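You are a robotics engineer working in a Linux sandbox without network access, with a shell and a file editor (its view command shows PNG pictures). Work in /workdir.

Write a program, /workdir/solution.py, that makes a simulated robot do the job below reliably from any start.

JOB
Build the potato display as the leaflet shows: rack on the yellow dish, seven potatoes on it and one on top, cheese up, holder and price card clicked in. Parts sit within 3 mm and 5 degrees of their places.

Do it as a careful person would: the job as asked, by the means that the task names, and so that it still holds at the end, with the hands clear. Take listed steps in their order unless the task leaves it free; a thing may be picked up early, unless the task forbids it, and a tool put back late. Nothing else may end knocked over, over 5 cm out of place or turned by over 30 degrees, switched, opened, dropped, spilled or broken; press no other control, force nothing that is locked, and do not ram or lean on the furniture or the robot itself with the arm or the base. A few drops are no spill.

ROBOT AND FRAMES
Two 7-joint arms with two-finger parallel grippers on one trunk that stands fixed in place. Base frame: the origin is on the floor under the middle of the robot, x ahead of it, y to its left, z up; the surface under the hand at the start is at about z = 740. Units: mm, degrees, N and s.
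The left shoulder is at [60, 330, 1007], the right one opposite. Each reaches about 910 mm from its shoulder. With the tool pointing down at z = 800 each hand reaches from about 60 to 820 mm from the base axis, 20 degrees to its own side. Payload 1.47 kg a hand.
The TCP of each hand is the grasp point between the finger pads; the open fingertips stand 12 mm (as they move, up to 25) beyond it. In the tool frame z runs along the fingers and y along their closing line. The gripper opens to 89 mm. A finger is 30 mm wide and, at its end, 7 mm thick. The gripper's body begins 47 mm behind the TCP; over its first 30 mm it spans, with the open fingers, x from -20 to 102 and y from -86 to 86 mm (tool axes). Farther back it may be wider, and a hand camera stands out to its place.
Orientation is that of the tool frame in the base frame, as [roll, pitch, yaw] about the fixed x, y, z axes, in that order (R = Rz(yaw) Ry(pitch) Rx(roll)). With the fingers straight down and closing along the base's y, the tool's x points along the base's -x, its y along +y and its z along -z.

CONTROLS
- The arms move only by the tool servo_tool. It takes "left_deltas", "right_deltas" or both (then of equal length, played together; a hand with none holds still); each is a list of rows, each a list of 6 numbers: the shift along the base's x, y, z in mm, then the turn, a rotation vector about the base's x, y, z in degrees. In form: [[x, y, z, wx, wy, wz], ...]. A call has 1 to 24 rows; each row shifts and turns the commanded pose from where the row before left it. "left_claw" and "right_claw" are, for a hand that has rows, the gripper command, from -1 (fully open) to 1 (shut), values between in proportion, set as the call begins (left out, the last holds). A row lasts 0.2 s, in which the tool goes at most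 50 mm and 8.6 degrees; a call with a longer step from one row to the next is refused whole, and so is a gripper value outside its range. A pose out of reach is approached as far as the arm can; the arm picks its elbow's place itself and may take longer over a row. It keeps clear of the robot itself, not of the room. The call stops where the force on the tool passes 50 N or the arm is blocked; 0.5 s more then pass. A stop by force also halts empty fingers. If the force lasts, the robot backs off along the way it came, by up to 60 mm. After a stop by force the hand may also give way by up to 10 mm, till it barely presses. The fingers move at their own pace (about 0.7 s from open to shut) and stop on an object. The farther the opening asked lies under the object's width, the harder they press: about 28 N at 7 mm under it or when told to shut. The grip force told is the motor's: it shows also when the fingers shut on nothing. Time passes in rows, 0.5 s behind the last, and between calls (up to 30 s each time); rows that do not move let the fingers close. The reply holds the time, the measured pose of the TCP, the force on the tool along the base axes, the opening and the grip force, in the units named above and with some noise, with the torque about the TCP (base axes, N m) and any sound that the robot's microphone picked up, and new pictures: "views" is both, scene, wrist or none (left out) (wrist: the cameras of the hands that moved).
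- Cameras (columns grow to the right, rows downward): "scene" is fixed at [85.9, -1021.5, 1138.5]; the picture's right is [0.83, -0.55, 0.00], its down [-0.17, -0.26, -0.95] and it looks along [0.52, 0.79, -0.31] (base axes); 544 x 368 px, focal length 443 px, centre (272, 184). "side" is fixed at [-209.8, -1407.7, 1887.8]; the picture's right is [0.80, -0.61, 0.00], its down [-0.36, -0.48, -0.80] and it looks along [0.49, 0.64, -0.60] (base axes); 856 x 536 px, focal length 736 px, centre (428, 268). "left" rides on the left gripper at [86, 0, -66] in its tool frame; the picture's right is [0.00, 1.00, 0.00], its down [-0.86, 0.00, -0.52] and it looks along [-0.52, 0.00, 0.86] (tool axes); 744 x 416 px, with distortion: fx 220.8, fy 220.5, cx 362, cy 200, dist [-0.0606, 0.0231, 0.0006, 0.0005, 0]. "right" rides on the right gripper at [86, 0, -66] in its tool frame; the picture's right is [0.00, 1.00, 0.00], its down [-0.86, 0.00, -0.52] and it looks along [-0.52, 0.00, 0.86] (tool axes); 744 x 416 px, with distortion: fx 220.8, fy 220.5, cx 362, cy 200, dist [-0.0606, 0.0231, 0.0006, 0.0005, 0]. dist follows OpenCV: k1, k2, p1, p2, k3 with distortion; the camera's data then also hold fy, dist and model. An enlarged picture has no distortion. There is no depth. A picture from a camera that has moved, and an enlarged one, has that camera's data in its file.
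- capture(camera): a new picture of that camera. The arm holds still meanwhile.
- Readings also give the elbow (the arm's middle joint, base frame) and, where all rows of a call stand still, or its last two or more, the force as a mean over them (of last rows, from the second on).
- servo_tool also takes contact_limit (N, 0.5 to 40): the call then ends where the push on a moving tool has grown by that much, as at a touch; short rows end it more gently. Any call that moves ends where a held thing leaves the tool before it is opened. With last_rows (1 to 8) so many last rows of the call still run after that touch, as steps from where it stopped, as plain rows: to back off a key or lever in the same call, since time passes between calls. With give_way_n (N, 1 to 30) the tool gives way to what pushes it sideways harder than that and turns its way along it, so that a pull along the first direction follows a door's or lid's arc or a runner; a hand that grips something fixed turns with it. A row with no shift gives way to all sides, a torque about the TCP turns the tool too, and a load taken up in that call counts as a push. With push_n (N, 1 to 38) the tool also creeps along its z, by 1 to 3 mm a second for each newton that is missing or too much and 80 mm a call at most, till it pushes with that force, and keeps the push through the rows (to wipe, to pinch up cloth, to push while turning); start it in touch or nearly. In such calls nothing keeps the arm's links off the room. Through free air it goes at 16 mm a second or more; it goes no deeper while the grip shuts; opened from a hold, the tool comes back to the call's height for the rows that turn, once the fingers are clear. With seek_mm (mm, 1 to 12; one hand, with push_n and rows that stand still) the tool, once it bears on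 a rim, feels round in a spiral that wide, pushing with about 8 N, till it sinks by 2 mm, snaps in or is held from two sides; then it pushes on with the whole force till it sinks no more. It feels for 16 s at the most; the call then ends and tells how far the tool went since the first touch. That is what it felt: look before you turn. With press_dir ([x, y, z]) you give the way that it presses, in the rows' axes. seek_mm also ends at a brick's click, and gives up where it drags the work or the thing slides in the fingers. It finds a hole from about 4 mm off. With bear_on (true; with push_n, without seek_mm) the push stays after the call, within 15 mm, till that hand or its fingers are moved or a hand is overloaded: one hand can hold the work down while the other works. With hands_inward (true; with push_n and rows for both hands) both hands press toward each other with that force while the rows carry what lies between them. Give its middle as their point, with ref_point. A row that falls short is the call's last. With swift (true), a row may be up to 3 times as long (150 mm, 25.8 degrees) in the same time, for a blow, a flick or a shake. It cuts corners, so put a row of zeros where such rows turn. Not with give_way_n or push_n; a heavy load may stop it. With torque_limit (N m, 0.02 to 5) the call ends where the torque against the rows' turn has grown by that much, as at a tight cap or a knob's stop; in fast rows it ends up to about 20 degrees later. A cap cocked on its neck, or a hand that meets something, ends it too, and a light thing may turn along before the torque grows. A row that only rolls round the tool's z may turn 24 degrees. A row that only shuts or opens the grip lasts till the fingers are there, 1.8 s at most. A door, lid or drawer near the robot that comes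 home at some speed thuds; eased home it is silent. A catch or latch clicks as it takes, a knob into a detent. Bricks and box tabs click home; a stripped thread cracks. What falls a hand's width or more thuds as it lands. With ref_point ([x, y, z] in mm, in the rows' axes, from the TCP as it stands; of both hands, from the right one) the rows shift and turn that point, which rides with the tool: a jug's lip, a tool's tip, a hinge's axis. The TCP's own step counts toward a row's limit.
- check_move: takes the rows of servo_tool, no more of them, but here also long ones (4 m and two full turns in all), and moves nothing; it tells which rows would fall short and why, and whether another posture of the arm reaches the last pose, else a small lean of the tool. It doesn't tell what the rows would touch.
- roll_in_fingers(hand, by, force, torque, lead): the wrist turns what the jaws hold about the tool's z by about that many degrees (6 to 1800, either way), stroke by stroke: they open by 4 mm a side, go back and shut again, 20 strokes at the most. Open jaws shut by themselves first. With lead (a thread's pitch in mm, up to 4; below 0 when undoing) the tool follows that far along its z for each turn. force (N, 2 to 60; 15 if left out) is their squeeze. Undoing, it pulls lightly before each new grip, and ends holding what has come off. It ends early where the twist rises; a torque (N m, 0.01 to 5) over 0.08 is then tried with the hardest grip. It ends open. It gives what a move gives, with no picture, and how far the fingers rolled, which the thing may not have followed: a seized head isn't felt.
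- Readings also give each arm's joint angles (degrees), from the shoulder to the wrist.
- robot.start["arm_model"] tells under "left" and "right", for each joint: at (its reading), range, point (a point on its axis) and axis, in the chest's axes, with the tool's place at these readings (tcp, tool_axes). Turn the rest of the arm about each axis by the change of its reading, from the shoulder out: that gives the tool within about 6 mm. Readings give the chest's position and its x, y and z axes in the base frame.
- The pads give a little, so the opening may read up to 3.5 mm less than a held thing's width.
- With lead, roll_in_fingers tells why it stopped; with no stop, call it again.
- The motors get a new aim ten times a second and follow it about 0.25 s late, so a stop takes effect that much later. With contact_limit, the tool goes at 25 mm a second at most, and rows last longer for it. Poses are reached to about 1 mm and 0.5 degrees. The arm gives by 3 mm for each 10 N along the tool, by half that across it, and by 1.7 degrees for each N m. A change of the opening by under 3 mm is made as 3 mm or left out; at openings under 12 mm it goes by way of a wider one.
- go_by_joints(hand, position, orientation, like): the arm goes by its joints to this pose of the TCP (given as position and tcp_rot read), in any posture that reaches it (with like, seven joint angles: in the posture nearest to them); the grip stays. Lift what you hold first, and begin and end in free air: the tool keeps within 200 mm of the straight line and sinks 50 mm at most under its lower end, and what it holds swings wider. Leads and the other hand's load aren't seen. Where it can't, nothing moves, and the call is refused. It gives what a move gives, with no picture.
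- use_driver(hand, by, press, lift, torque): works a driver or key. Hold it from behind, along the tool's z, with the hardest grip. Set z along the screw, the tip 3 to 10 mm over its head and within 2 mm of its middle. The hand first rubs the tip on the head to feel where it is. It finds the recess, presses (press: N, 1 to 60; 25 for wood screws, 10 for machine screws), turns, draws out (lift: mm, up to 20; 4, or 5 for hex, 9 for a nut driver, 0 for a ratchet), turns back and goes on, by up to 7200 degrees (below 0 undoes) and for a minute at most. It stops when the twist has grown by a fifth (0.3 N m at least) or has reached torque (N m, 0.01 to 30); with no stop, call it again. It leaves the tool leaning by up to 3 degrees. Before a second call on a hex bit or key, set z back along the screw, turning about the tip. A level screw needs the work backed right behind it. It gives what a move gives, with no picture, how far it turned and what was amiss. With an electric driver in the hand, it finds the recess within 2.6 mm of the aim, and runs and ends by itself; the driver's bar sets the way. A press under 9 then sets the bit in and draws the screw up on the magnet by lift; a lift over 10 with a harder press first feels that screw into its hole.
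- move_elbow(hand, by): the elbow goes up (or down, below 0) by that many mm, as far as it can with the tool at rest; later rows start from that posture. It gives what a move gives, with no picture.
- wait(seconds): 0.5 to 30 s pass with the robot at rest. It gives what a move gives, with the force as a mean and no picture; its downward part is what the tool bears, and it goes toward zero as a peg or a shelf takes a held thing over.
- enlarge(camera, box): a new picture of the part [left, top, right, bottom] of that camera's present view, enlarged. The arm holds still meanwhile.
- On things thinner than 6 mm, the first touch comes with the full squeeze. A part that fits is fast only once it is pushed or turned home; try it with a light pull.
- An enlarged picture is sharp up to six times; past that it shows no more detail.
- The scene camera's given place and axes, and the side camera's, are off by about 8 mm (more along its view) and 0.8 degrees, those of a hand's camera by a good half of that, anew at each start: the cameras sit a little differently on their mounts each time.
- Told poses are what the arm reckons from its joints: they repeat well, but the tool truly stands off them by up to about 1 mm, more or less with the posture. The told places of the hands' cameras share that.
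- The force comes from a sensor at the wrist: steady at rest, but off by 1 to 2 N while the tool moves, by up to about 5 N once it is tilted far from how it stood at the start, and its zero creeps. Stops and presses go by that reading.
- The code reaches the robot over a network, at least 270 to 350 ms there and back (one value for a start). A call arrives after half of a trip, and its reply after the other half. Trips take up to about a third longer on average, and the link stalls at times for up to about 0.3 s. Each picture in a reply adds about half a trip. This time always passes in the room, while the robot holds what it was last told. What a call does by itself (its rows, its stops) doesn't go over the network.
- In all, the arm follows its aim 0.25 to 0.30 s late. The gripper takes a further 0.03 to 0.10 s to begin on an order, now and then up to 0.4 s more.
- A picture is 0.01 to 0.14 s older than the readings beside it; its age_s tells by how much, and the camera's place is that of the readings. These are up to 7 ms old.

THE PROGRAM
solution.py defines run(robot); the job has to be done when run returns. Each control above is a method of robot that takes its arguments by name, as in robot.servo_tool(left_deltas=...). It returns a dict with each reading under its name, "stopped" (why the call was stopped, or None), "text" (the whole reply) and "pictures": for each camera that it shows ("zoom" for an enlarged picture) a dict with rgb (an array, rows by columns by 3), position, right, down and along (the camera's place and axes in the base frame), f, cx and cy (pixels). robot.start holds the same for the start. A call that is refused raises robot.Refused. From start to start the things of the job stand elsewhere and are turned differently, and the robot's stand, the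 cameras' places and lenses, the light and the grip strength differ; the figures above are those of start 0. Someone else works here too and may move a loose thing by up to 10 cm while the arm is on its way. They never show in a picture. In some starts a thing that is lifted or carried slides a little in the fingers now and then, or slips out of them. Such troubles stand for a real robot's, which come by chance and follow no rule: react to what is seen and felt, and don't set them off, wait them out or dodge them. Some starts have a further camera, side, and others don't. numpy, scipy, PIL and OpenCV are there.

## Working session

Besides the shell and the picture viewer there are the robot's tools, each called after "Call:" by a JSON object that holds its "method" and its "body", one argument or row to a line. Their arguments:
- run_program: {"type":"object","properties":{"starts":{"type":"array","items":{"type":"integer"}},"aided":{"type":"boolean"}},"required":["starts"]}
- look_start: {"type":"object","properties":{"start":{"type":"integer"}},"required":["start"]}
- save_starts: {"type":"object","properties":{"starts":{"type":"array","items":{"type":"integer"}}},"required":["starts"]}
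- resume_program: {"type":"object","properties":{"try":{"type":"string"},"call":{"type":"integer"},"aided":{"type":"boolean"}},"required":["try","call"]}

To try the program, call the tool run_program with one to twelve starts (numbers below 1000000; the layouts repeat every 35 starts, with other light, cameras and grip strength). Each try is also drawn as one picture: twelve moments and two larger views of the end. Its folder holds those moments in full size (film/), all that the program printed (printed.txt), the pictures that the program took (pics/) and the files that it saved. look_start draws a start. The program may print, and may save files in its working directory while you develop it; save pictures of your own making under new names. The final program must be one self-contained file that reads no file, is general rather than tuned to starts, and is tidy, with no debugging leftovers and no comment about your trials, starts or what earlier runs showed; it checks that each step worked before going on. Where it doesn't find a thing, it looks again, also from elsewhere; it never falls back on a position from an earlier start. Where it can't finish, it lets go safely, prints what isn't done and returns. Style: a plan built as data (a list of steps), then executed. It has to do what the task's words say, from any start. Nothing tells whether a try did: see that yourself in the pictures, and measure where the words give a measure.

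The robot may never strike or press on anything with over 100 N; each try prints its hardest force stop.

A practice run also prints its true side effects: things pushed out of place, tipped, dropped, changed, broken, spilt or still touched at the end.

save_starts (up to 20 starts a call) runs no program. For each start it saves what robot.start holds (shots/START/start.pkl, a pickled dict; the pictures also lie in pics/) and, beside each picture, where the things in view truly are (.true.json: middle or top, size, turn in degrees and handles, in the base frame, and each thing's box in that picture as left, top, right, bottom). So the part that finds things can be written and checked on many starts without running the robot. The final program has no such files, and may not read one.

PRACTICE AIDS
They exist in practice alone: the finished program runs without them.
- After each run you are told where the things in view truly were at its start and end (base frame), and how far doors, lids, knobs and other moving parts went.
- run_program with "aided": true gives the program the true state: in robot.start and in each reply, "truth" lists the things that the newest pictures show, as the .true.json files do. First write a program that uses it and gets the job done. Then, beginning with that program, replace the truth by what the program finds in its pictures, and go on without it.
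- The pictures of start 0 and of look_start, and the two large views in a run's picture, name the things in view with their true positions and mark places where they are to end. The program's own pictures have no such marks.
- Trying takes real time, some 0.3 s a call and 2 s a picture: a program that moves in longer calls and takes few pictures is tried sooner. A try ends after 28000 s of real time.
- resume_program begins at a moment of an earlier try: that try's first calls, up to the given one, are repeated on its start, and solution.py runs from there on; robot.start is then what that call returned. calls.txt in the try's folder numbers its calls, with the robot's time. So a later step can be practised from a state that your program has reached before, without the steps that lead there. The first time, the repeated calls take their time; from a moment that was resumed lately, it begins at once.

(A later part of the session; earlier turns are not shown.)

Call:
{"method": "run_program", "body": {
  "starts": [140,142,144,146,148,150,152,154]
}}

```text
start 140: the program ran to its end; ended at 1114 s after 773 calls; force stops 0; side effects: none; picture: runs/026_start140/film.png
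truly, at the start (base frame, mm): square yellow dish middle [575.0, -186.0, 776.0], turned -93.0 degrees; potato rack middle [471.0, -529.0, 765.0], turned -11.0 degrees; cheese potato middle [476.0, 61.0, 764.0], turned -179.0 degrees; cheese potato middle [479.0, 146.0, 764.0], turned 174.0 degrees; cheese potato middle [480.0, 229.0, 764.0], turned -1.0 degrees; cheese potato middle [574.0, 57.0, 764.0], turned 178.0 degrees; cheese potato middle [575.0, 140.0, 764.0], turned -6.0 degrees; cheese potato middle [580.0, 229.0, 764.0], turned -177.0 degrees; cheese potato middle [670.0, 50.0, 764.0], turned 2.0 degrees; cheese potato middle [675.0, 139.0, 764.0], turned 176.0 degrees; card holder middle [769.0, -467.0, 811.0], turned -55.0 degrees; cheese potato price card middle [836.0, -561.0, 781.0], turned -55.0 degrees; dark baking tray middle [576.0, 141.0, 746.0], turned -92.0 degrees; uncapped kale pouch middle [557.0, 400.0, 806.0], turned -87.0 degrees
truly, at the end (base frame, mm): square yellow dish middle [575.0, -186.0, 776.0], turned -93.0 degrees; potato rack middle [575.0, -186.0, 820.0], turned -94.0 degrees; cheese potato middle [640.0, -237.0, 835.0], turned -94.0 degrees; cheese potato middle [647.0, -141.0, 835.0], turned -94.0 degrees; cheese potato middle [578.0, -108.0, 835.0], turned -94.0 degrees; cheese potato middle [568.0, -261.0, 835.0], turned -94.0 degrees; cheese potato middle [573.0, -186.0, 835.0], turned -94.0 degrees; cheese potato middle [507.0, -132.0, 835.0], turned -94.0 degrees; cheese potato middle [500.0, -229.0, 835.0], turned -94.0 degrees; cheese potato middle [573.0, -185.0, 874.0], turned -94.0 degrees; card holder middle [683.0, -194.0, 881.0], turned -94.0 degrees; cheese potato price card middle [684.0, -194.0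, 969.0], turned -94.0 degrees; uncapped kale pouch middle [557.0, 400.0, 806.0], turned -87.0 degrees; uncapped carrot pouch middle [557.0, 520.0, 806.0], turned -93.0 degrees; uncapped kale pouch middle [627.0, 400.0, 806.0], turned -92.0 degrees; uncapped carrot pouch middle [627.0, 520.0, 806.0], turned -88.0 degrees
truly, parts that move: pizza box inner wall turns from 90 (shut) to 0 (open) degrees: 0 at the start, 0 to 0 on the way, 0 at the end; pizza box wall top turns from 90 (shut) to 0 (open) degrees: -0 at the start, -0 to -0 on the way, -0 at the end; pizza box right front ear turns from 90 (shut) to 0 (open) degrees: -0 at the start, -0 to -0 on the way, -0 at the end; pizza box left front ear turns from 90 (shut) to 0 (open) degrees: -0 at the start, -0 to -0 on the way, -0 at the end
left potato on the rack: the potato is not where it was
The potato display is built.

start 142: the program ran to its end; ended at 1180 s after 798 calls; force stops 0; side effects: none; picture: runs/026_start142/film.png
truly, at the start (base frame, mm): square yellow dish middle [684.0, -232.0, 776.0], turned -93.0 degrees; potato rack middle [586.0, -554.0, 765.0], turned 159.0 degrees; cheese potato middle [521.0, -10.0, 764.0], turned -178.0 degrees; cheese potato middle [523.0, 76.0, 764.0], turned 175.0 degrees; cheese potato middle [522.0, 159.0, 764.0], turned 0.0 degrees; cheese potato middle [620.0, -11.0, 764.0], turned 179.0 degrees; cheese potato middle [619.0, 72.0, 764.0], turned -5.0 degrees; cheese potato middle [622.0, 161.0, 764.0], turned -176.0 degrees; cheese potato middle [716.0, -16.0, 764.0], turned 3.0 degrees; cheese potato middle [719.0, 73.0, 764.0], turned 177.0 degrees; card holder middle [857.0, -487.0, 811.0], turned -102.0 degrees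; cheese potato price card middle [834.0, -599.0, 781.0], turned -102.0 degrees; dark baking tray middle [620.0, 73.0, 746.0], turned -91.0 degrees; uncapped kale pouch middle [607.0, 350.0, 806.0], turned -87.0 degrees; uncapped kale pouch middle [677.0, 350.0, 806.0], turned -92.0 degrees; uncapped kale pouch middle [747.0, 350.0, 806.0], turned -89.0 degrees
truly, at the end (base frame, mm): square yellow dish middle [683.0, -231.0, 776.0], turned -93.0 degrees; potato rack middle [682.0, -231.0, 820.0], turned -93.0 degrees; cheese potato middle [747.0, -281.0, 835.0], turned -94.0 degrees; cheese potato middle [753.0, -185.0, 835.0], turned -94.0 degrees; cheese potato middle [680.0, -230.0, 835.0], turned -94.0 degrees; cheese potato middle [676.0, -306.0, 835.0], turned -93.0 degrees; cheese potato middle [685.0, -153.0, 835.0], turned -93.0 degrees; cheese potato middle [613.0, -177.0, 835.0], turned -93.0 degrees; cheese potato middle [608.0, -274.0, 835.0], turned -94.0 degrees; cheese potato middle [680.0, -230.0, 874.0], turned -93.0 degrees; card holder middle [790.0, -237.0, 881.0], turned -93.0 degrees; cheese potato price card middle [790.0, -236.0, 969.0], turned -93.0 degrees; uncapped kale pouch middle [607.0, 350.0, 806.0], turned -87.0 degrees; uncapped carrot pouch middle [607.0, 470.0, 806.0], turned -93.0 degrees; uncapped kale pouch middle [677.0, 350.0, 806.0], turned -92.0 degrees; uncapped carrot pouch middle [677.0, 470.0, 806.0], turned -88.0 degrees
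truly, parts that move: pizza box inner wall turns from 90 (shut) to 0 (open) degrees: 0 at the start, 0 to 0 on the way, 0 at the end; pizza box wall top turns from 90 (shut) to 0 (open) degrees: -0 at the start, -0 to -0 on the way, -0 at the end; pizza box left front ear turns from 90 (shut) to 0 (open) degrees: -0 at the start, -0 to -0 on the way, -0 at the end
The potato display is built.

start 144: the program ran to its end; ended at 1071 s after 735 calls; force stops 0; side effects: none; picture: runs/026_start144/film.png
truly, at the start (base frame, mm): square yellow dish middle [589.0, -199.0, 776.0], turned -87.0 degrees; potato rack middle [463.0, -528.0, 765.0], turned -51.0 degrees; cheese potato middle [509.0, 53.0, 764.0], turned -171.0 degrees; cheese potato middle [500.0, 139.0, 764.0], turned -178.0 degrees; cheese potato middle [488.0, 221.0, 764.0], turned 7.0 degrees; cheese potato middle [606.0, 64.0, 764.0], turned -174.0 degrees; cheese potato middle [595.0, 146.0, 764.0], turned 2.0 degrees; cheese potato middle [587.0, 235.0, 764.0], turned -169.0 degrees; cheese potato middle [702.0, 71.0, 764.0], turned 10.0 degrees; cheese potato middle [694.0, 160.0, 764.0], turned -176.0 degrees; card holder middle [832.0, -350.0, 811.0], turned -89.0 degrees; cheese potato price card middle [836.0, -465.0, 781.0], turned -89.0 degrees; dark baking tray middle [596.0, 148.0, 746.0], turned -84.0 degrees
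truly, at the end (base frame, mm): square yellow dish middle [589.0, -199.0, 776.0], turned -87.0 degrees; potato rack middle [590.0, -198.0, 820.0], turned -87.0 degrees; cheese potato middle [660.0, -242.0, 835.0], turned -87.0 degrees; cheese potato middle [655.0, -145.0, 835.0], turned -87.0 degrees; cheese potato middle [588.0, -199.0, 835.0], turned -87.0 degrees; cheese potato middle [592.0, -274.0, 835.0], turned -87.0 degrees; cheese potato middle [584.0, -121.0, 835.0], turned -87.0 degrees; cheese potato middle [516.0, -154.0, 835.0], turned -87.0 degrees; cheese potato middle [521.0, -251.0, 835.0], turned -87.0 degrees; cheese potato middle [588.0, -198.0, 874.0], turned -87.0 degrees; card holder middle [698.0, -192.0, 881.0], turned -87.0 degrees; cheese potato price card middle [698.0, -191.0, 969.0], turned -87.0 degrees; uncapped kale pouch middle [557.0, 400.0, 806.0], turned -87.0 degrees; uncapped carrot pouch middle [557.0, 520.0, 806.0], turned -93.0 degrees; uncapped kale pouch middle [627.0, 400.0, 806.0], turned -92.0 degrees; uncapped carrot pouch middle [627.0, 520.0, 806.0], turned -88.0 degrees
truly, parts that move: pizza box inner wall turns from 90 (shut) to 0 (open) degrees: 0 at the start, 0 to 0 on the way, 0 at the end
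The potato display is built.

start 146: the program ran to its end; ended at 1150 s after 766 calls; force stops 0; side effects: none; picture: runs/026_start146/film.png
truly, at the start (base frame, mm): square yellow dish middle [555.0, -167.0, 776.0], turned 70.0 degrees; potato rack middle [568.0, -480.0, 765.0], turned -91.0 degrees; cheese potato middle [526.0, 79.0, 764.0], turned -175.0 degrees; cheese potato middle [523.0, 165.0, 764.0], turned 178.0 degrees; cheese potato middle [517.0, 248.0, 764.0], turned 3.0 degrees; cheese potato middle [624.0, 83.0, 764.0], turned -178.0 degrees; cheese potato middle [619.0, 166.0, 764.0], turned -2.0 degrees; cheese potato middle [617.0, 255.0, 764.0], turned -173.0 degrees; cheese potato middle [720.0, 84.0, 764.0], turned 6.0 degrees; cheese potato middle [719.0, 173.0, 764.0], turned -180.0 degrees; card holder middle [861.0, -382.0, 811.0], turned -85.0 degrees; cheese potato price card middle [872.0, -496.0, 781.0], turned -85.0 degrees; dark baking tray middle [620.0, 168.0, 746.0], turned -88.0 degrees
truly, at the end (base frame, mm): square yellow dish middle [555.0, -167.0, 776.0], turned 70.0 degrees; potato rack middle [555.0, -167.0, 820.0], turned -110.0 degrees; cheese potato middle [602.0, -234.0, 835.0], turned -110.0 degrees; cheese potato middle [636.0, -144.0, 835.0], turned -110.0 degrees; cheese potato middle [553.0, -165.0, 835.0], turned -110.0 degrees; cheese potato middle [527.0, -237.0, 835.0], turned -110.0 degrees; cheese potato middle [579.0, -92.0, 835.0], turned -110.0 degrees; cheese potato middle [504.0, -95.0, 835.0], turned -110.0 degrees; cheese potato middle [471.0, -186.0, 835.0], turned -111.0 degrees; cheese potato middle [554.0, -165.0, 874.0], turned -110.0 degrees; card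 holder middle [656.0, -204.0, 881.0], turned -110.0 degrees; cheese potato price card middle [657.0, -203.0, 969.0], turned -110.0 degrees; uncapped kale pouch middle [607.0, 400.0, 806.0], turned -87.0 degrees; uncapped carrot pouch middle [607.0, 520.0, 806.0], turned -93.0 degrees; uncapped kale pouch middle [677.0, 400.0, 806.0], turned -92.0 degrees; uncapped carrot pouch middle [677.0, 520.0, 806.0], turned -88.0 degrees
truly, parts that move: pizza box inner wall turns from 90 (shut) to 0 (open) degrees: 0 at the start, 0 to 0 on the way, 0 at the end; pizza box wall top turns from 90 (shut) to 0 (open) degrees: -0 at the start, -0 to -0 on the way, -0 at the end; pizza box front wall turns from 90 (shut) to 0 (open) degrees: -0 at the start, -0 to -0 on the way, -0 at the end; pizza box left front ear turns from 90 (shut) to 0 (open) degrees: -0 at the start, -0 to -0 on the way, -0 at the end
The potato display is built.

start 148: the program ran to its end; ended at 1230 s after 832 calls; force stops 0; side effects: none; picture: runs/026_start148/film.png
truly, at the start (base frame, mm): square yellow dish middle [598.0, -212.0, 776.0], turned -90.0 degrees; potato rack middle [537.0, -542.0, 765.0], turned -104.0 degrees; cheese potato middle [443.0, 9.0, 764.0], turned -171.0 degrees; cheese potato middle [434.0, 94.0, 764.0], turned -178.0 degrees; cheese potato middle [422.0, 176.0, 764.0], turned 7.0 degrees; cheese potato middle [541.0, 20.0, 764.0], turned -174.0 degrees; cheese potato middle [529.0, 102.0, 764.0], turned 2.0 degrees; cheese potato middle [521.0, 191.0, 764.0], turned -169.0 degrees; cheese potato middle [636.0, 27.0, 764.0], turned 10.0 degrees; cheese potato middle [628.0, 116.0, 764.0], turned -176.0 degrees; card holder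 middle [792.0, -497.0, 811.0], turned -98.0 degrees; cheese potato price card middle [776.0, -611.0, 781.0], turned -98.0 degrees; uncapped kale pouch middle [557.0, 350.0, 806.0], turned -87.0 degrees; dark baking tray middle [530.0, 103.0, 746.0], turned -84.0 degrees; uncapped kale pouch middle [627.0, 350.0, 806.0], turned -92.0 degrees; uncapped carrot pouch middle [557.0, 470.0, 806.0], turned -93.0 degrees
truly, at the end (base frame, mm): square yellow dish middle [598.0, -212.0, 776.0], turned -90.0 degrees; potato rack middle [598.0, -211.0, 820.0], turned -90.0 degrees; cheese potato middle [666.0, -258.0, 835.0], turned -91.0 degrees; cheese potato middle [667.0, -162.0, 835.0], turned -90.0 degrees; cheese potato middle [596.0, -210.0, 835.0], turned -90.0 degrees; cheese potato middle [596.0, -287.0, 835.0], turned -90.0 degrees; cheese potato middle [598.0, -134.0, 835.0], turned -90.0 degrees; cheese potato middle [527.0, -162.0, 835.0], turned -90.0 degrees; cheese potato middle [526.0, -257.0, 835.0], turned -90.0 degrees; cheese potato middle [597.0, -210.0, 874.0], turned -90.0 degrees; card holder middle [707.0, -212.0, 881.0], turned -90.0 degrees; cheese potato price card middle [835.0, -566.0, 755.0], turned -99.0 degrees; uncapped kale pouch middle [557.0, 350.0, 806.0], turned -87.0 degrees; uncapped carrot pouch middle [557.0, 470.0, 806.0], turned -93.0 degrees; uncapped kale pouch middle [627.0, 350.0, 806.0], turned -92.0 degrees; uncapped carrot pouch middle [627.0, 470.0, 806.0], turned -88.0 degrees
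truly, parts that move: pizza box inner wall turns from 90 (shut) to 0 (open) degrees: 0 at the start, 0 to 0 on the way, 0 at the end; pizza box wall top turns from 90 (shut) to 0 (open) degrees: -0 at the start, -0 to -0 on the way, -0 at the end; pizza box front wall turns from 90 (shut) to 0 (open) degrees: -0 at the start, -0 to -0 on the way, -0 at the end; pizza box left front ear turns from 90 (shut) to 0 (open) degrees: -0 at the start, -0 to -0 on the way, -0 at the end
price card clicked in: the right hand was stopped
price card clicked in: the fingers did not close on the card
price card clicked in: the fingers did not close on the card
price card clicked in: the fingers did not close on the card
price card clicked in: the fingers did not close on the card
price card clicked in: the fingers did not close on the card
Not done: price card clicked in

start 150: the program ran to its end; ended at 1186 s after 762 calls; force stops 0; side effects: none; picture: runs/026_start150/film.png
truly, at the start (base frame, mm): square yellow dish middle [636.0, -175.0, 776.0], turned -92.0 degrees; potato rack middle [581.0, -522.0, 765.0], turned 87.0 degrees; cheese potato middle [468.0, 82.0, 764.0], turned 177.0 degrees; cheese potato middle [478.0, 167.0, 764.0], turned 170.0 degrees; cheese potato middle [485.0, 250.0, 764.0], turned -5.0 degrees; cheese potato middle [565.0, 71.0, 764.0], turned 174.0 degrees; cheese potato middle [572.0, 153.0, 764.0], turned -10.0 degrees; cheese potato middle [584.0, 242.0, 764.0], turned 179.0 degrees; cheese potato middle [661.0, 57.0, 764.0], turned -2.0 degrees; cheese potato middle [672.0, 146.0, 764.0], turned 172.0 degrees; card holder middle [850.0, -399.0, 811.0], turned -109.0 degrees; cheese potato price card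 middle [814.0, -509.0, 781.0], turned -109.0 degrees; dark baking tray middle [574.0, 155.0, 746.0], turned -96.0 degrees; uncapped kale pouch middle [557.0, 400.0, 806.0], turned -87.0 degrees; uncapped kale pouch middle [627.0, 400.0, 806.0], turned -92.0 degrees; uncapped kale pouch middle [697.0, 400.0, 806.0], turned -89.0 degrees
truly, at the end (base frame, mm): square yellow dish middle [636.0, -175.0, 776.0], turned -92.0 degrees; potato rack middle [637.0, -175.0, 820.0], turned -92.0 degrees; cheese potato middle [567.0, -123.0, 835.0], turned -92.0 degrees; cheese potato middle [635.0, -174.0, 874.0], turned -92.0 degrees; cheese potato middle [636.0, -174.0, 835.0], turned -92.0 degrees; cheese potato middle [703.0, -225.0, 835.0], turned -92.0 degrees; cheese potato middle [705.0, -128.0, 835.0], turned -92.0 degrees; cheese potato middle [637.0, -97.0, 835.0], turned -92.0 degrees; cheese potato middle [633.0, -251.0, 835.0], turned -92.0 degrees; cheese potato middle [564.0, -220.0, 835.0], turned -92.0 degrees; card holder middle [745.0, -178.0, 881.0], turned -92.0 degrees; cheese potato price card middle [745.0, -178.0, 969.0], turned -91.0 degrees; uncapped kale pouch middle [557.0, 400.0, 806.0], turned -87.0 degrees; uncapped carrot pouch middle [557.0, 520.0, 806.0], turned -93.0 degrees; uncapped kale pouch middle [627.0, 400.0, 806.0], turned -92.0 degrees; uncapped carrot pouch middle [627.0, 520.0, 806.0], turned -88.0 degrees
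truly, parts that move: pizza box inner wall turns from 90 (shut) to 0 (open) degrees: 0 at the start, 0 to 0 on the way, 0 at the end; pizza box left front ear turns from 90 (shut) to 0 (open) degrees: -0 at the start, -0 to -0 on the way, -0 at the end; pizza box wall top turns from 90 (shut) to 0 (open) degrees: -0 at the start, -0 to -0 on the way, -0 at the end; pizza box front wall turns from 90 (shut) to 0 (open) degrees: -0 at the start, -0 to -0 on the way, -0 at the end
The potato display is built.

start 152: the program ran to its end; ended at 1301 s after 863 calls; force stops 0; side effects: none; picture: runs/026_start152/film.png
truly, at the start (base frame, mm): square yellow dish middle [469.0, -177.0, 776.0], turned 8.0 degrees; potato rack middle [444.0, -517.0, 765.0], turned -108.0 degrees; cheese potato middle [520.0, 58.0, 764.0], turned -176.0 degrees; cheese potato middle [518.0, 144.0, 764.0], turned 177.0 degrees; cheese potato middle [514.0, 226.0, 764.0], turned 2.0 degrees; cheese potato middle [618.0, 59.0, 764.0], turned -179.0 degrees; cheese potato middle [614.0, 142.0, 764.0], turned -3.0 degrees; cheese potato middle [614.0, 232.0, 764.0], turned -174.0 degrees; cheese potato middle [714.0, 58.0, 764.0], turned 5.0 degrees; cheese potato middle [714.0, 147.0, 764.0], turned 179.0 degrees; card holder middle [751.0, -326.0, 811.0], turned -78.0 degrees; cheese potato price card middle [776.0, -439.0, 781.0], turned -78.0 degrees; dark baking tray middle [615.0, 144.0, 746.0], turned -89.0 degrees; uncapped kale pouch middle [557.0, 400.0, 806.0], turned -87.0 degrees; uncapped kale pouch middle [627.0, 400.0, 806.0], turned -92.0 degrees
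truly, at the end (base frame, mm): square yellow dish middle [469.0, -177.0, 776.0], turned 8.0 degrees; potato rack middle [469.0, -176.0, 820.0], turned -82.0 degrees; cheese potato middle [544.0, -213.0, 835.0], turned -82.0 degrees; cheese potato middle [530.0, -117.0, 835.0], turned -82.0 degrees; cheese potato middle [468.0, -177.0, 835.0], turned -82.0 degrees; cheese potato middle [478.0, -251.0, 835.0], turned -82.0 degrees; cheese potato middle [468.0, -176.0, 874.0], turned -82.0 degrees; cheese potato middle [406.0, -232.0, 835.0], turned -82.0 degrees; cheese potato middle [457.0, -99.0, 835.0], turned -82.0 degrees; cheese potato middle [392.0, -136.0, 835.0], turned -82.0 degrees; card holder middle [577.0, -161.0, 881.0], turned -81.0 degrees; cheese potato price card middle [578.0, -161.0, 969.0], turned -81.0 degrees; uncapped kale pouch middle [557.0, 400.0, 806.0], turned -87.0 degrees; uncapped carrot pouch middle [557.0, 520.0, 806.0], turned -93.0 degrees; uncapped kale pouch middle [627.0, 400.0, 806.0], turned -92.0 degrees; uncapped carrot pouch middle [627.0, 520.0, 806.0], turned -88.0 degrees
truly, parts that move: pizza box inner wall turns from 90 (shut) to 0 (open) degrees: 0 at the start, 0 to 0 on the way, 0 at the end; pizza box wall top turns from 90 (shut) to 0 (open) degrees: -0 at the start, -0 to -0 on the way, -0 at the end; pizza box right front ear turns from 90 (shut) to 0 (open) degrees: -0 at the start, -0 to -0 on the way, -0 at the end; pizza box front wall turns from 90 (shut) to 0 (open) degrees: -0 at the start, -0 to -0 on the way, -0 at the end
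left potato on the rack: the right hand was stopped
The potato display is built.

start 154: the program ran to its end; ended at 1243 s after 801 calls; force stops 0; side effects: none; picture: runs/026_start154/film.png
truly, at the start (base frame, mm): square yellow dish middle [618.0, -187.0, 776.0], turned -6.0 degrees; potato rack middle [594.0, -505.0, 765.0], turned -80.0 degrees; cheese potato middle [484.0, 66.0, 764.0], turned -177.0 degrees; cheese potato middle [485.0, 152.0, 764.0], turned 176.0 degrees; cheese potato middle [484.0, 235.0, 764.0], turned 1.0 degrees; cheese potato middle [583.0, 65.0, 764.0], turned 180.0 degrees; cheese potato middle [581.0, 148.0, 764.0], turned -4.0 degrees; cheese potato middle [584.0, 237.0, 764.0], turned -175.0 degrees; cheese potato middle [679.0, 61.0, 764.0], turned 4.0 degrees; cheese potato middle [681.0, 150.0, 764.0], turned 178.0 degrees; card holder middle [874.0, -386.0, 811.0], turned -68.0 degrees; cheese potato price card middle [918.0, -492.0, 781.0], turned -68.0 degrees; uncapped kale pouch middle [557.0, 400.0, 806.0], turned -87.0 degrees; dark baking tray middle [582.0, 149.0, 746.0], turned -90.0 degrees; uncapped kale pouch middle [627.0, 400.0, 806.0], turned -92.0 degrees; uncapped carrot pouch middle [557.0, 520.0, 806.0], turned -93.0 degrees
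truly, at the end (base frame, mm): square yellow dish middle [618.0, -187.0, 776.0], turned -5.0 degrees; potato rack middle [618.0, -188.0, 820.0], turned -95.0 degrees; cheese potato middle [682.0, -241.0, 835.0], turned -96.0 degrees; cheese potato middle [690.0, -145.0, 835.0], turned -95.0 degrees; cheese potato middle [617.0, -187.0, 835.0], turned -95.0 degrees; cheese potato middle [609.0, -263.0, 835.0], turned -95.0 degrees; cheese potato middle [624.0, -110.0, 835.0], turned -95.0 degrees; cheese potato middle [550.0, -133.0, 835.0], turned -95.0 degrees; cheese potato middle [542.0, -229.0, 835.0], turned -95.0 degrees; cheese potato middle [616.0, -186.0, 874.0], turned -95.0 degrees; card holder middle [726.0, -197.0, 881.0], turned -95.0 degrees; cheese potato price card middle [726.0, -197.0, 969.0], turned -95.0 degrees; uncapped kale pouch middle [557.0, 400.0, 806.0], turned -87.0 degrees; uncapped carrot pouch middle [557.0, 520.0, 806.0], turned -93.0 degrees; uncapped kale pouch middle [627.0, 400.0, 806.0], turned -92.0 degrees; uncapped carrot pouch middle [627.0, 520.0, 806.0], turned -88.0 degrees
truly, parts that move: pizza box inner wall turns from 90 (shut) to 0 (open) degrees: 0 at the start, 0 to 0 on the way, 0 at the end; pizza box left front ear turns from 90 (shut) to 0 (open) degrees: -0 at the start, -0 to -0 on the way, -0 at the end
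price card clicked in: the fingers did not close on the card
price card clicked in: the fingers did not close on the card
The potato display is built.
```

```bash
cd /workdir/runs; cp ../solution.py /tmp/solution_026.py; ls 026_start148 026_start148/film; ls 026_start148/pics | tail -12; tail -75 026_start148/calls.txt | head -40 | cut -c1-220; echo; grep -n "" 026_start154/calls.txt | tail -95 | head -60 | cut -c1-200
```

```text
026_start148:
calls.txt
film
film.png
pics
printed.txt
solution.py

026_start148/film:
00_0s.png
01_37s.png
02_83s.png
03_128s.png
04_201s.png
05_282s.png
06_433s.png
07_594s.png
08_736s.png
09_859s.png
10_1060s.png
11_1230s.png
831_zoom.json
831_zoom.png
836_zoom.json
836_zoom.png
840_right.json
840_right.png
862_zoom.json
862_zoom.png
875_zoom.json
875_zoom.png
884_zoom.json
884_zoom.png
758 1108.0 s servo_tool
759 1109.1 s servo_tool
760 1110.2 s servo_tool
761 1111.2 s servo_tool
762 1112.4 s servo_tool
763 1113.5 s servo_tool
764 1115.1 s servo_tool
765 1116.4 s servo_tool
766 1119.2 s servo_tool
767 1121.0 s servo_tool
768 1126.7 s servo_tool
769 1128.5 s servo_tool
770 1129.5 s servo_tool
771 1129.9 s enlarge
772 1135.7 s servo_tool
773 1137.5 s servo_tool
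774 1140.1 s servo_tool
775 1141.2 s servo_tool
776 1141.5 s enlarge
777 1144.4 s servo_tool
778 1146.4 s servo_tool
779 1147.5 s servo_tool
780 1147.8 s capture
781 1149.3 s servo_tool
782 1150.3 s servo_tool
783 1151.3 s servo_tool
784 1152.3 s servo_tool
785 1153.3 s servo_tool
786 1154.4 s servo_tool
787 1156.4 s servo_tool
788 1158.0 s servo_tool
789 1159.1 s servo_tool
790 1160.2 s servo_tool
791 1161.2 s servo_tool
792 1162.5 s servo_tool
793 1163.5 s servo_tool
794 1164.9 s servo_tool
795 1166.4 s servo_tool
796 1169.2 s servo_tool
797 1171.1 s servo_tool

707:707 1069.0 s enlarge
708:708 1075.0 s servo_tool
709:709 1076.7 s servo_tool
710:710 1077.8 s servo_tool
711:711 1081.1 s servo_tool
712:712 1082.2 s servo_tool
713:713 1083.3 s servo_tool
714:714 1083.7 s enlarge
715:715 1085.1 s servo_tool
716:716 1087.8 s servo_tool
717:717 1089.5 s servo_tool
718:718 1090.6 s servo_tool
719:719 1091.0 s capture
720:720 1092.3 s servo_tool
721:721 1093.5 s servo_tool
722:722 1094.6 s servo_tool
723:723 1095.7 s servo_tool
724:724 1096.9 s servo_tool
725:725 1098.0 s servo_tool
726:726 1100.1 s servo_tool
727:727 1101.7 s servo_tool
728:728 1102.8 s servo_tool
729:729 1103.9 s servo_tool
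730:730 1105.1 s servo_tool
731:731 1106.4 s servo_tool
732:732 1107.5 s servo_tool
733:733 1109.0 s servo_tool
734:734 1110.6 s servo_tool
735:735 1114.3 s servo_tool
736:736 1116.0 s servo_tool
737:737 1121.8 s servo_tool
738:738 1123.5 s servo_tool
739:739 1124.6 s servo_tool
740:740 1125.0 s enlarge
741:741 1131.0 s servo_tool
742:742 1132.8 s servo_tool
743:743 1135.6 s servo_tool
744:744 1136.7 s servo_tool
745:745 1137.8 s servo_tool
746:746 1138.2 s enlarge
747:747 1139.6 s servo_tool
748:748 1142.6 s servo_tool
749:749 1144.5 s servo_tool
750:750 1145.6 s servo_tool
751:751 1146.0 s capture
752:752 1147.4 s servo_tool
753:753 1148.5 s servo_tool
754:754 1149.7 s servo_tool
755:755 1150.8 s servo_tool
756:756 1152.0 s servo_tool
757:757 1153.1 s servo_tool
758:758 1155.0 s servo_tool
759:759 1156.7 s servo_tool
760:760 1157.9 s servo_tool
761:761 1159.0 s servo_tool
762:762 1160.2 s servo_tool
763:763 1161.5 s servo_tool
764:764 1162.6 s servo_tool
765:765 1164.1 s servo_tool
766:766 1165.7 s servo_tool
```

View /workdir/runs/026_start148/film.png

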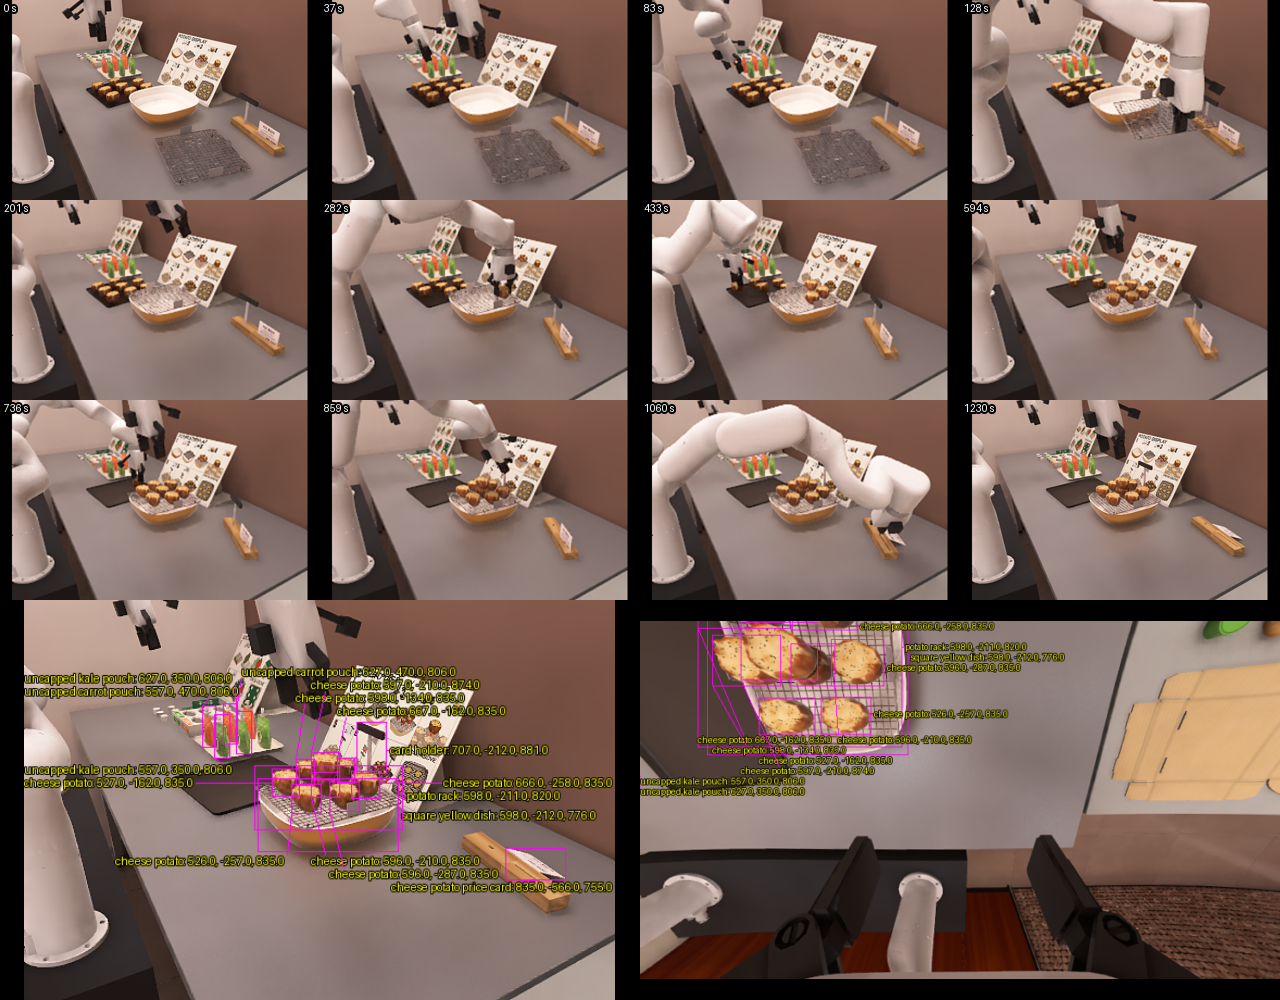

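```bash
cd /workdir/runs; ls 026_start148/pics/*.png | tail -32 | xargs -n1 basename | tr '\n' ' '; echo; ls 026_start154/pics/*.png | tail -26 | xargs -n1 basename| tr '\n' ' '; cat ../dev/lib.py | head -60; cat 026_start154/printed.txt
```

```text
613_zoom.png 629_zoom.png 631_zoom.png 634_zoom.png 637_zoom.png 640_zoom.png 644_right.png 653_right.png 655_zoom.png 665_right.png 673_zoom.png 676_zoom.png 679_zoom.png 683_right.png 707_zoom.png 712_zoom.png 716_right.png 738_zoom.png 743_zoom.png 747_right.png 769_zoom.png 774_zoom.png 778_right.png 800_zoom.png 805_zoom.png 809_right.png 831_zoom.png 836_zoom.png 840_right.png 862_zoom.png 875_zoom.png 884_zoom.png 
658_right.png 660_zoom.png 673_zoom.png 675_zoom.png 678_zoom.png 681_zoom.png 684_zoom.png 689_right.png 698_right.png 700_zoom.png 709_right.png 717_zoom.png 720_zoom.png 724_zoom.png 728_right.png 745_zoom.png 754_zoom.png 767_zoom.png 774_zoom.png 779_right.png 801_zoom.png 807_zoom.png 812_right.png 834_zoom.png 840_zoom.png 854_zoom.png import glob as _g, os as _o
for _f in sorted(_g.glob(_o.path.dirname(_o.path.abspath(__file__))+'/p[0-9]*_*.py')): exec(compile(open(_f).read(),_f,'exec'))
from util import load, sheet, truth
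from PIL import Image
import time, json, glob, os
np.set_printoptions(suppress=True,linewidth=170,precision=2)
def tr(p,name,near=None):
    T=[t for t in (p.get('truth') or []) if t['name']==name]
    if near is not None: T.sort(key=lambda t:np.hypot(*(np.array(t['centre'][:2])-near[:2])))
    return T[0] if T else None
def tcp_of(p): return frame(Rotation.from_euler('xyz',p['rot'],degrees=True).as_matrix(),p['tcp'])
def draw(view,pts,im=None,col=(0,255,0),k=1):
    if im is None: im=cv2.resize(view.rgb.astype('u1'),None,fx=k,fy=k,interpolation=cv2.INTER_CUBIC)
    for u,v in (view.project(np.reshape(pts,(-1,3)))+0.5)*k-0.5:
        if -5<u<5000 and -5<v<5000: cv2.circle(im,(int(u*16),int(v*16)),14,col,-1,cv2.LINE_AA,4)
    return im
def lv(f):
    p=load(f); return p,View(p,np.array(p['h_'+p['cam']]['mount']) if 'cam' in p else np.eye(4))
def show(P): return 'None' if P is None else '(%.1f %.1f %.1f yaw %.1f tilt %.1f)' % (*P[:3, 3], yaw_of(P), tilt_of(P))
def brief(t): return None if t is None else (t['centre'], t['yaw'], t['tilt'])
def pics(run,n): return sorted(glob.glob(f'../runs/{run}/*{n}*.json'))
_M={}
def mount9(s):
    """rough mount for run 009 from potato pictures and the truth"""
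    if s not in _M:
        S=[]
        for f in pics(f'009_start{s}','pot?_[ad]'):
            p=load(f); v=View(p); T=tcp_of(p); t=tr(p,'cheese potato',T[:3,3])
            if t is None or np.hypot(*(np.array(t['centre'][:2])-T[:2,3]))>8: continue
            c=np.array(t['centre'])+[0,0,21]; P,pts,seen=see_potato(v,any_way_round(level(*c)),30)
            if P is not None: S.append((v,apply(level(*c,t['yaw'])@level(0.6,1.4,0),pts),seen))
        r=least_squares(lambda x:np.r_[np.concatenate([(v.project(X,v.told@twist(x))-u).ravel()/4 for v,X,u in S]),x[3:]*8],np.zeros(6))
        _M[s]=twist(r.x)
    return _M[s]
def l9(s,n):
    p=load(f'../runs/009_start{s}/{n}'); return p,View(p,mount9(s))
price card clicked in: the fingers did not close on the card
price card clicked in: the fingers did not close on the card
The potato display is built.
```

```bash
cd /workdir/dev; cat util.py; cat > /tmp/s.py <<'EOF'
from lib import *
def grid(files,out,cols=2,w=744):
    ims=[Image.open(f).convert('RGB') for f in files]
    ims=[i.resize((w,int(i.height*w/i.width))) for i in ims]
    h=max(i.height for i in ims); rows=(len(ims)+cols-1)//cols
    S=Image.new('RGB',(cols*w,rows*h))
    for k,i in enumerate(ims): S.paste(i,((k%cols)*w,(k//cols)*h))
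    S.save(out)
grid(['../runs/026_start154/pics/%s.png'%n for n in '724_zoom 728_right 745_zoom 754_zoom 774_zoom 779_right'.split()],'/tmp/a.png',2,640)
grid(['../runs/026_start148/pics/%s.png'%n for n in '679_zoom 683_right 712_zoom 716_right'.split()],'/tmp/b.png',2,640)
EOF
./py /tmp/s.py; sed -n '/^def grid/,/S.save/p' /tmp/s.py >> lib.py
```

```text
import json, glob, pickle, os
import numpy as np, cv2
from PIL import Image
def load(path):
    path=path.replace('.png','').replace('.json','')
    d=json.load(open(path+'.json'))
    for k in ('position','right','down','along','dist'):
        if k in d: d[k]=np.array(d[k],float)
    d['rgb']=np.array(Image.open(path+'.png').convert('RGB'))
    return d
def Rcam(p):
    R=np.array([p['right'],p['down'],p['along']],float)
    u,s,vt=np.linalg.svd(R); return u@vt
def K(p): return np.array([[p['f'],0,p['cx']],[0,p.get('fy',p['f']),p['cy']],[0,0,1.]])
def proj(p,X):
    X=np.atleast_2d(np.asarray(X,float)); c=(X-p['position'])@Rcam(p).T
    x=c[:,0]/c[:,2]; y=c[:,1]/c[:,2]
    if p.get('dist') is not None:
        k1,k2,p1,p2,k3=p['dist']; r2=x*x+y*y; g=1+k1*r2+k2*r2*r2+k3*r2**3
        x,y=x*g+2*p1*x*y+p2*(r2+2*x*x), y*g+p1*(r2+2*y*y)+2*p2*x*y
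    return np.c_[p['f']*x+p['cx'],p.get('fy',p['f'])*y+p['cy']]
def rays(p,uv):
    uv=np.atleast_2d(np.asarray(uv,float))
    d=p.get('dist')
    n=cv2.undistortPointsIter(uv.reshape(-1,1,2),K(p),None if d is None else np.array(d),None,None,(3,50,1e-9)).reshape(-1,2)
    r=np.c_[n,np.ones(len(n))]@Rcam(p)
    return r/np.linalg.norm(r,axis=1,keepdims=True)
def back(p,uv,z):
    r=rays(p,uv); t=(z-p['position'][2])/r[:,2]
    return p['position']+r*t[:,None]
def tri(obs):
    A=np.zeros((3,3)); b=np.zeros(3)
    for p,uv in obs:
        r=rays(p,uv)[0]; M=np.eye(3)-np.outer(r,r); A+=M; b+=M@p['position']
    return np.linalg.solve(A,b)
def sheet(ims,cols,out,scale=1.0):
    ims=[Image.open(i).convert('RGB') if isinstance(i,str) else Image.fromarray(i) for i in ims]
    if scale!=1: ims=[i.resize((int(i.width*scale),int(i.height*scale)),Image.LANCZOS) for i in ims]
    w=max(i.width for i in ims); h=max(i.height for i in ims)
    W=Image.new('RGB',(w*cols,h*((len(ims)+cols-1)//cols)))
    for k,i in enumerate(ims): W.paste(i,((k%cols)*w,(k//cols)*h))
    W.save(out)
def truth(s):
    things={}
    for f in glob.glob(f'/workdir/shots/{s}/pics/*.true.json'):
        for t in json.load(open(f))['things']: things[(t['name'],tuple(t['centre']))]=t
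    return list(things.values())
```

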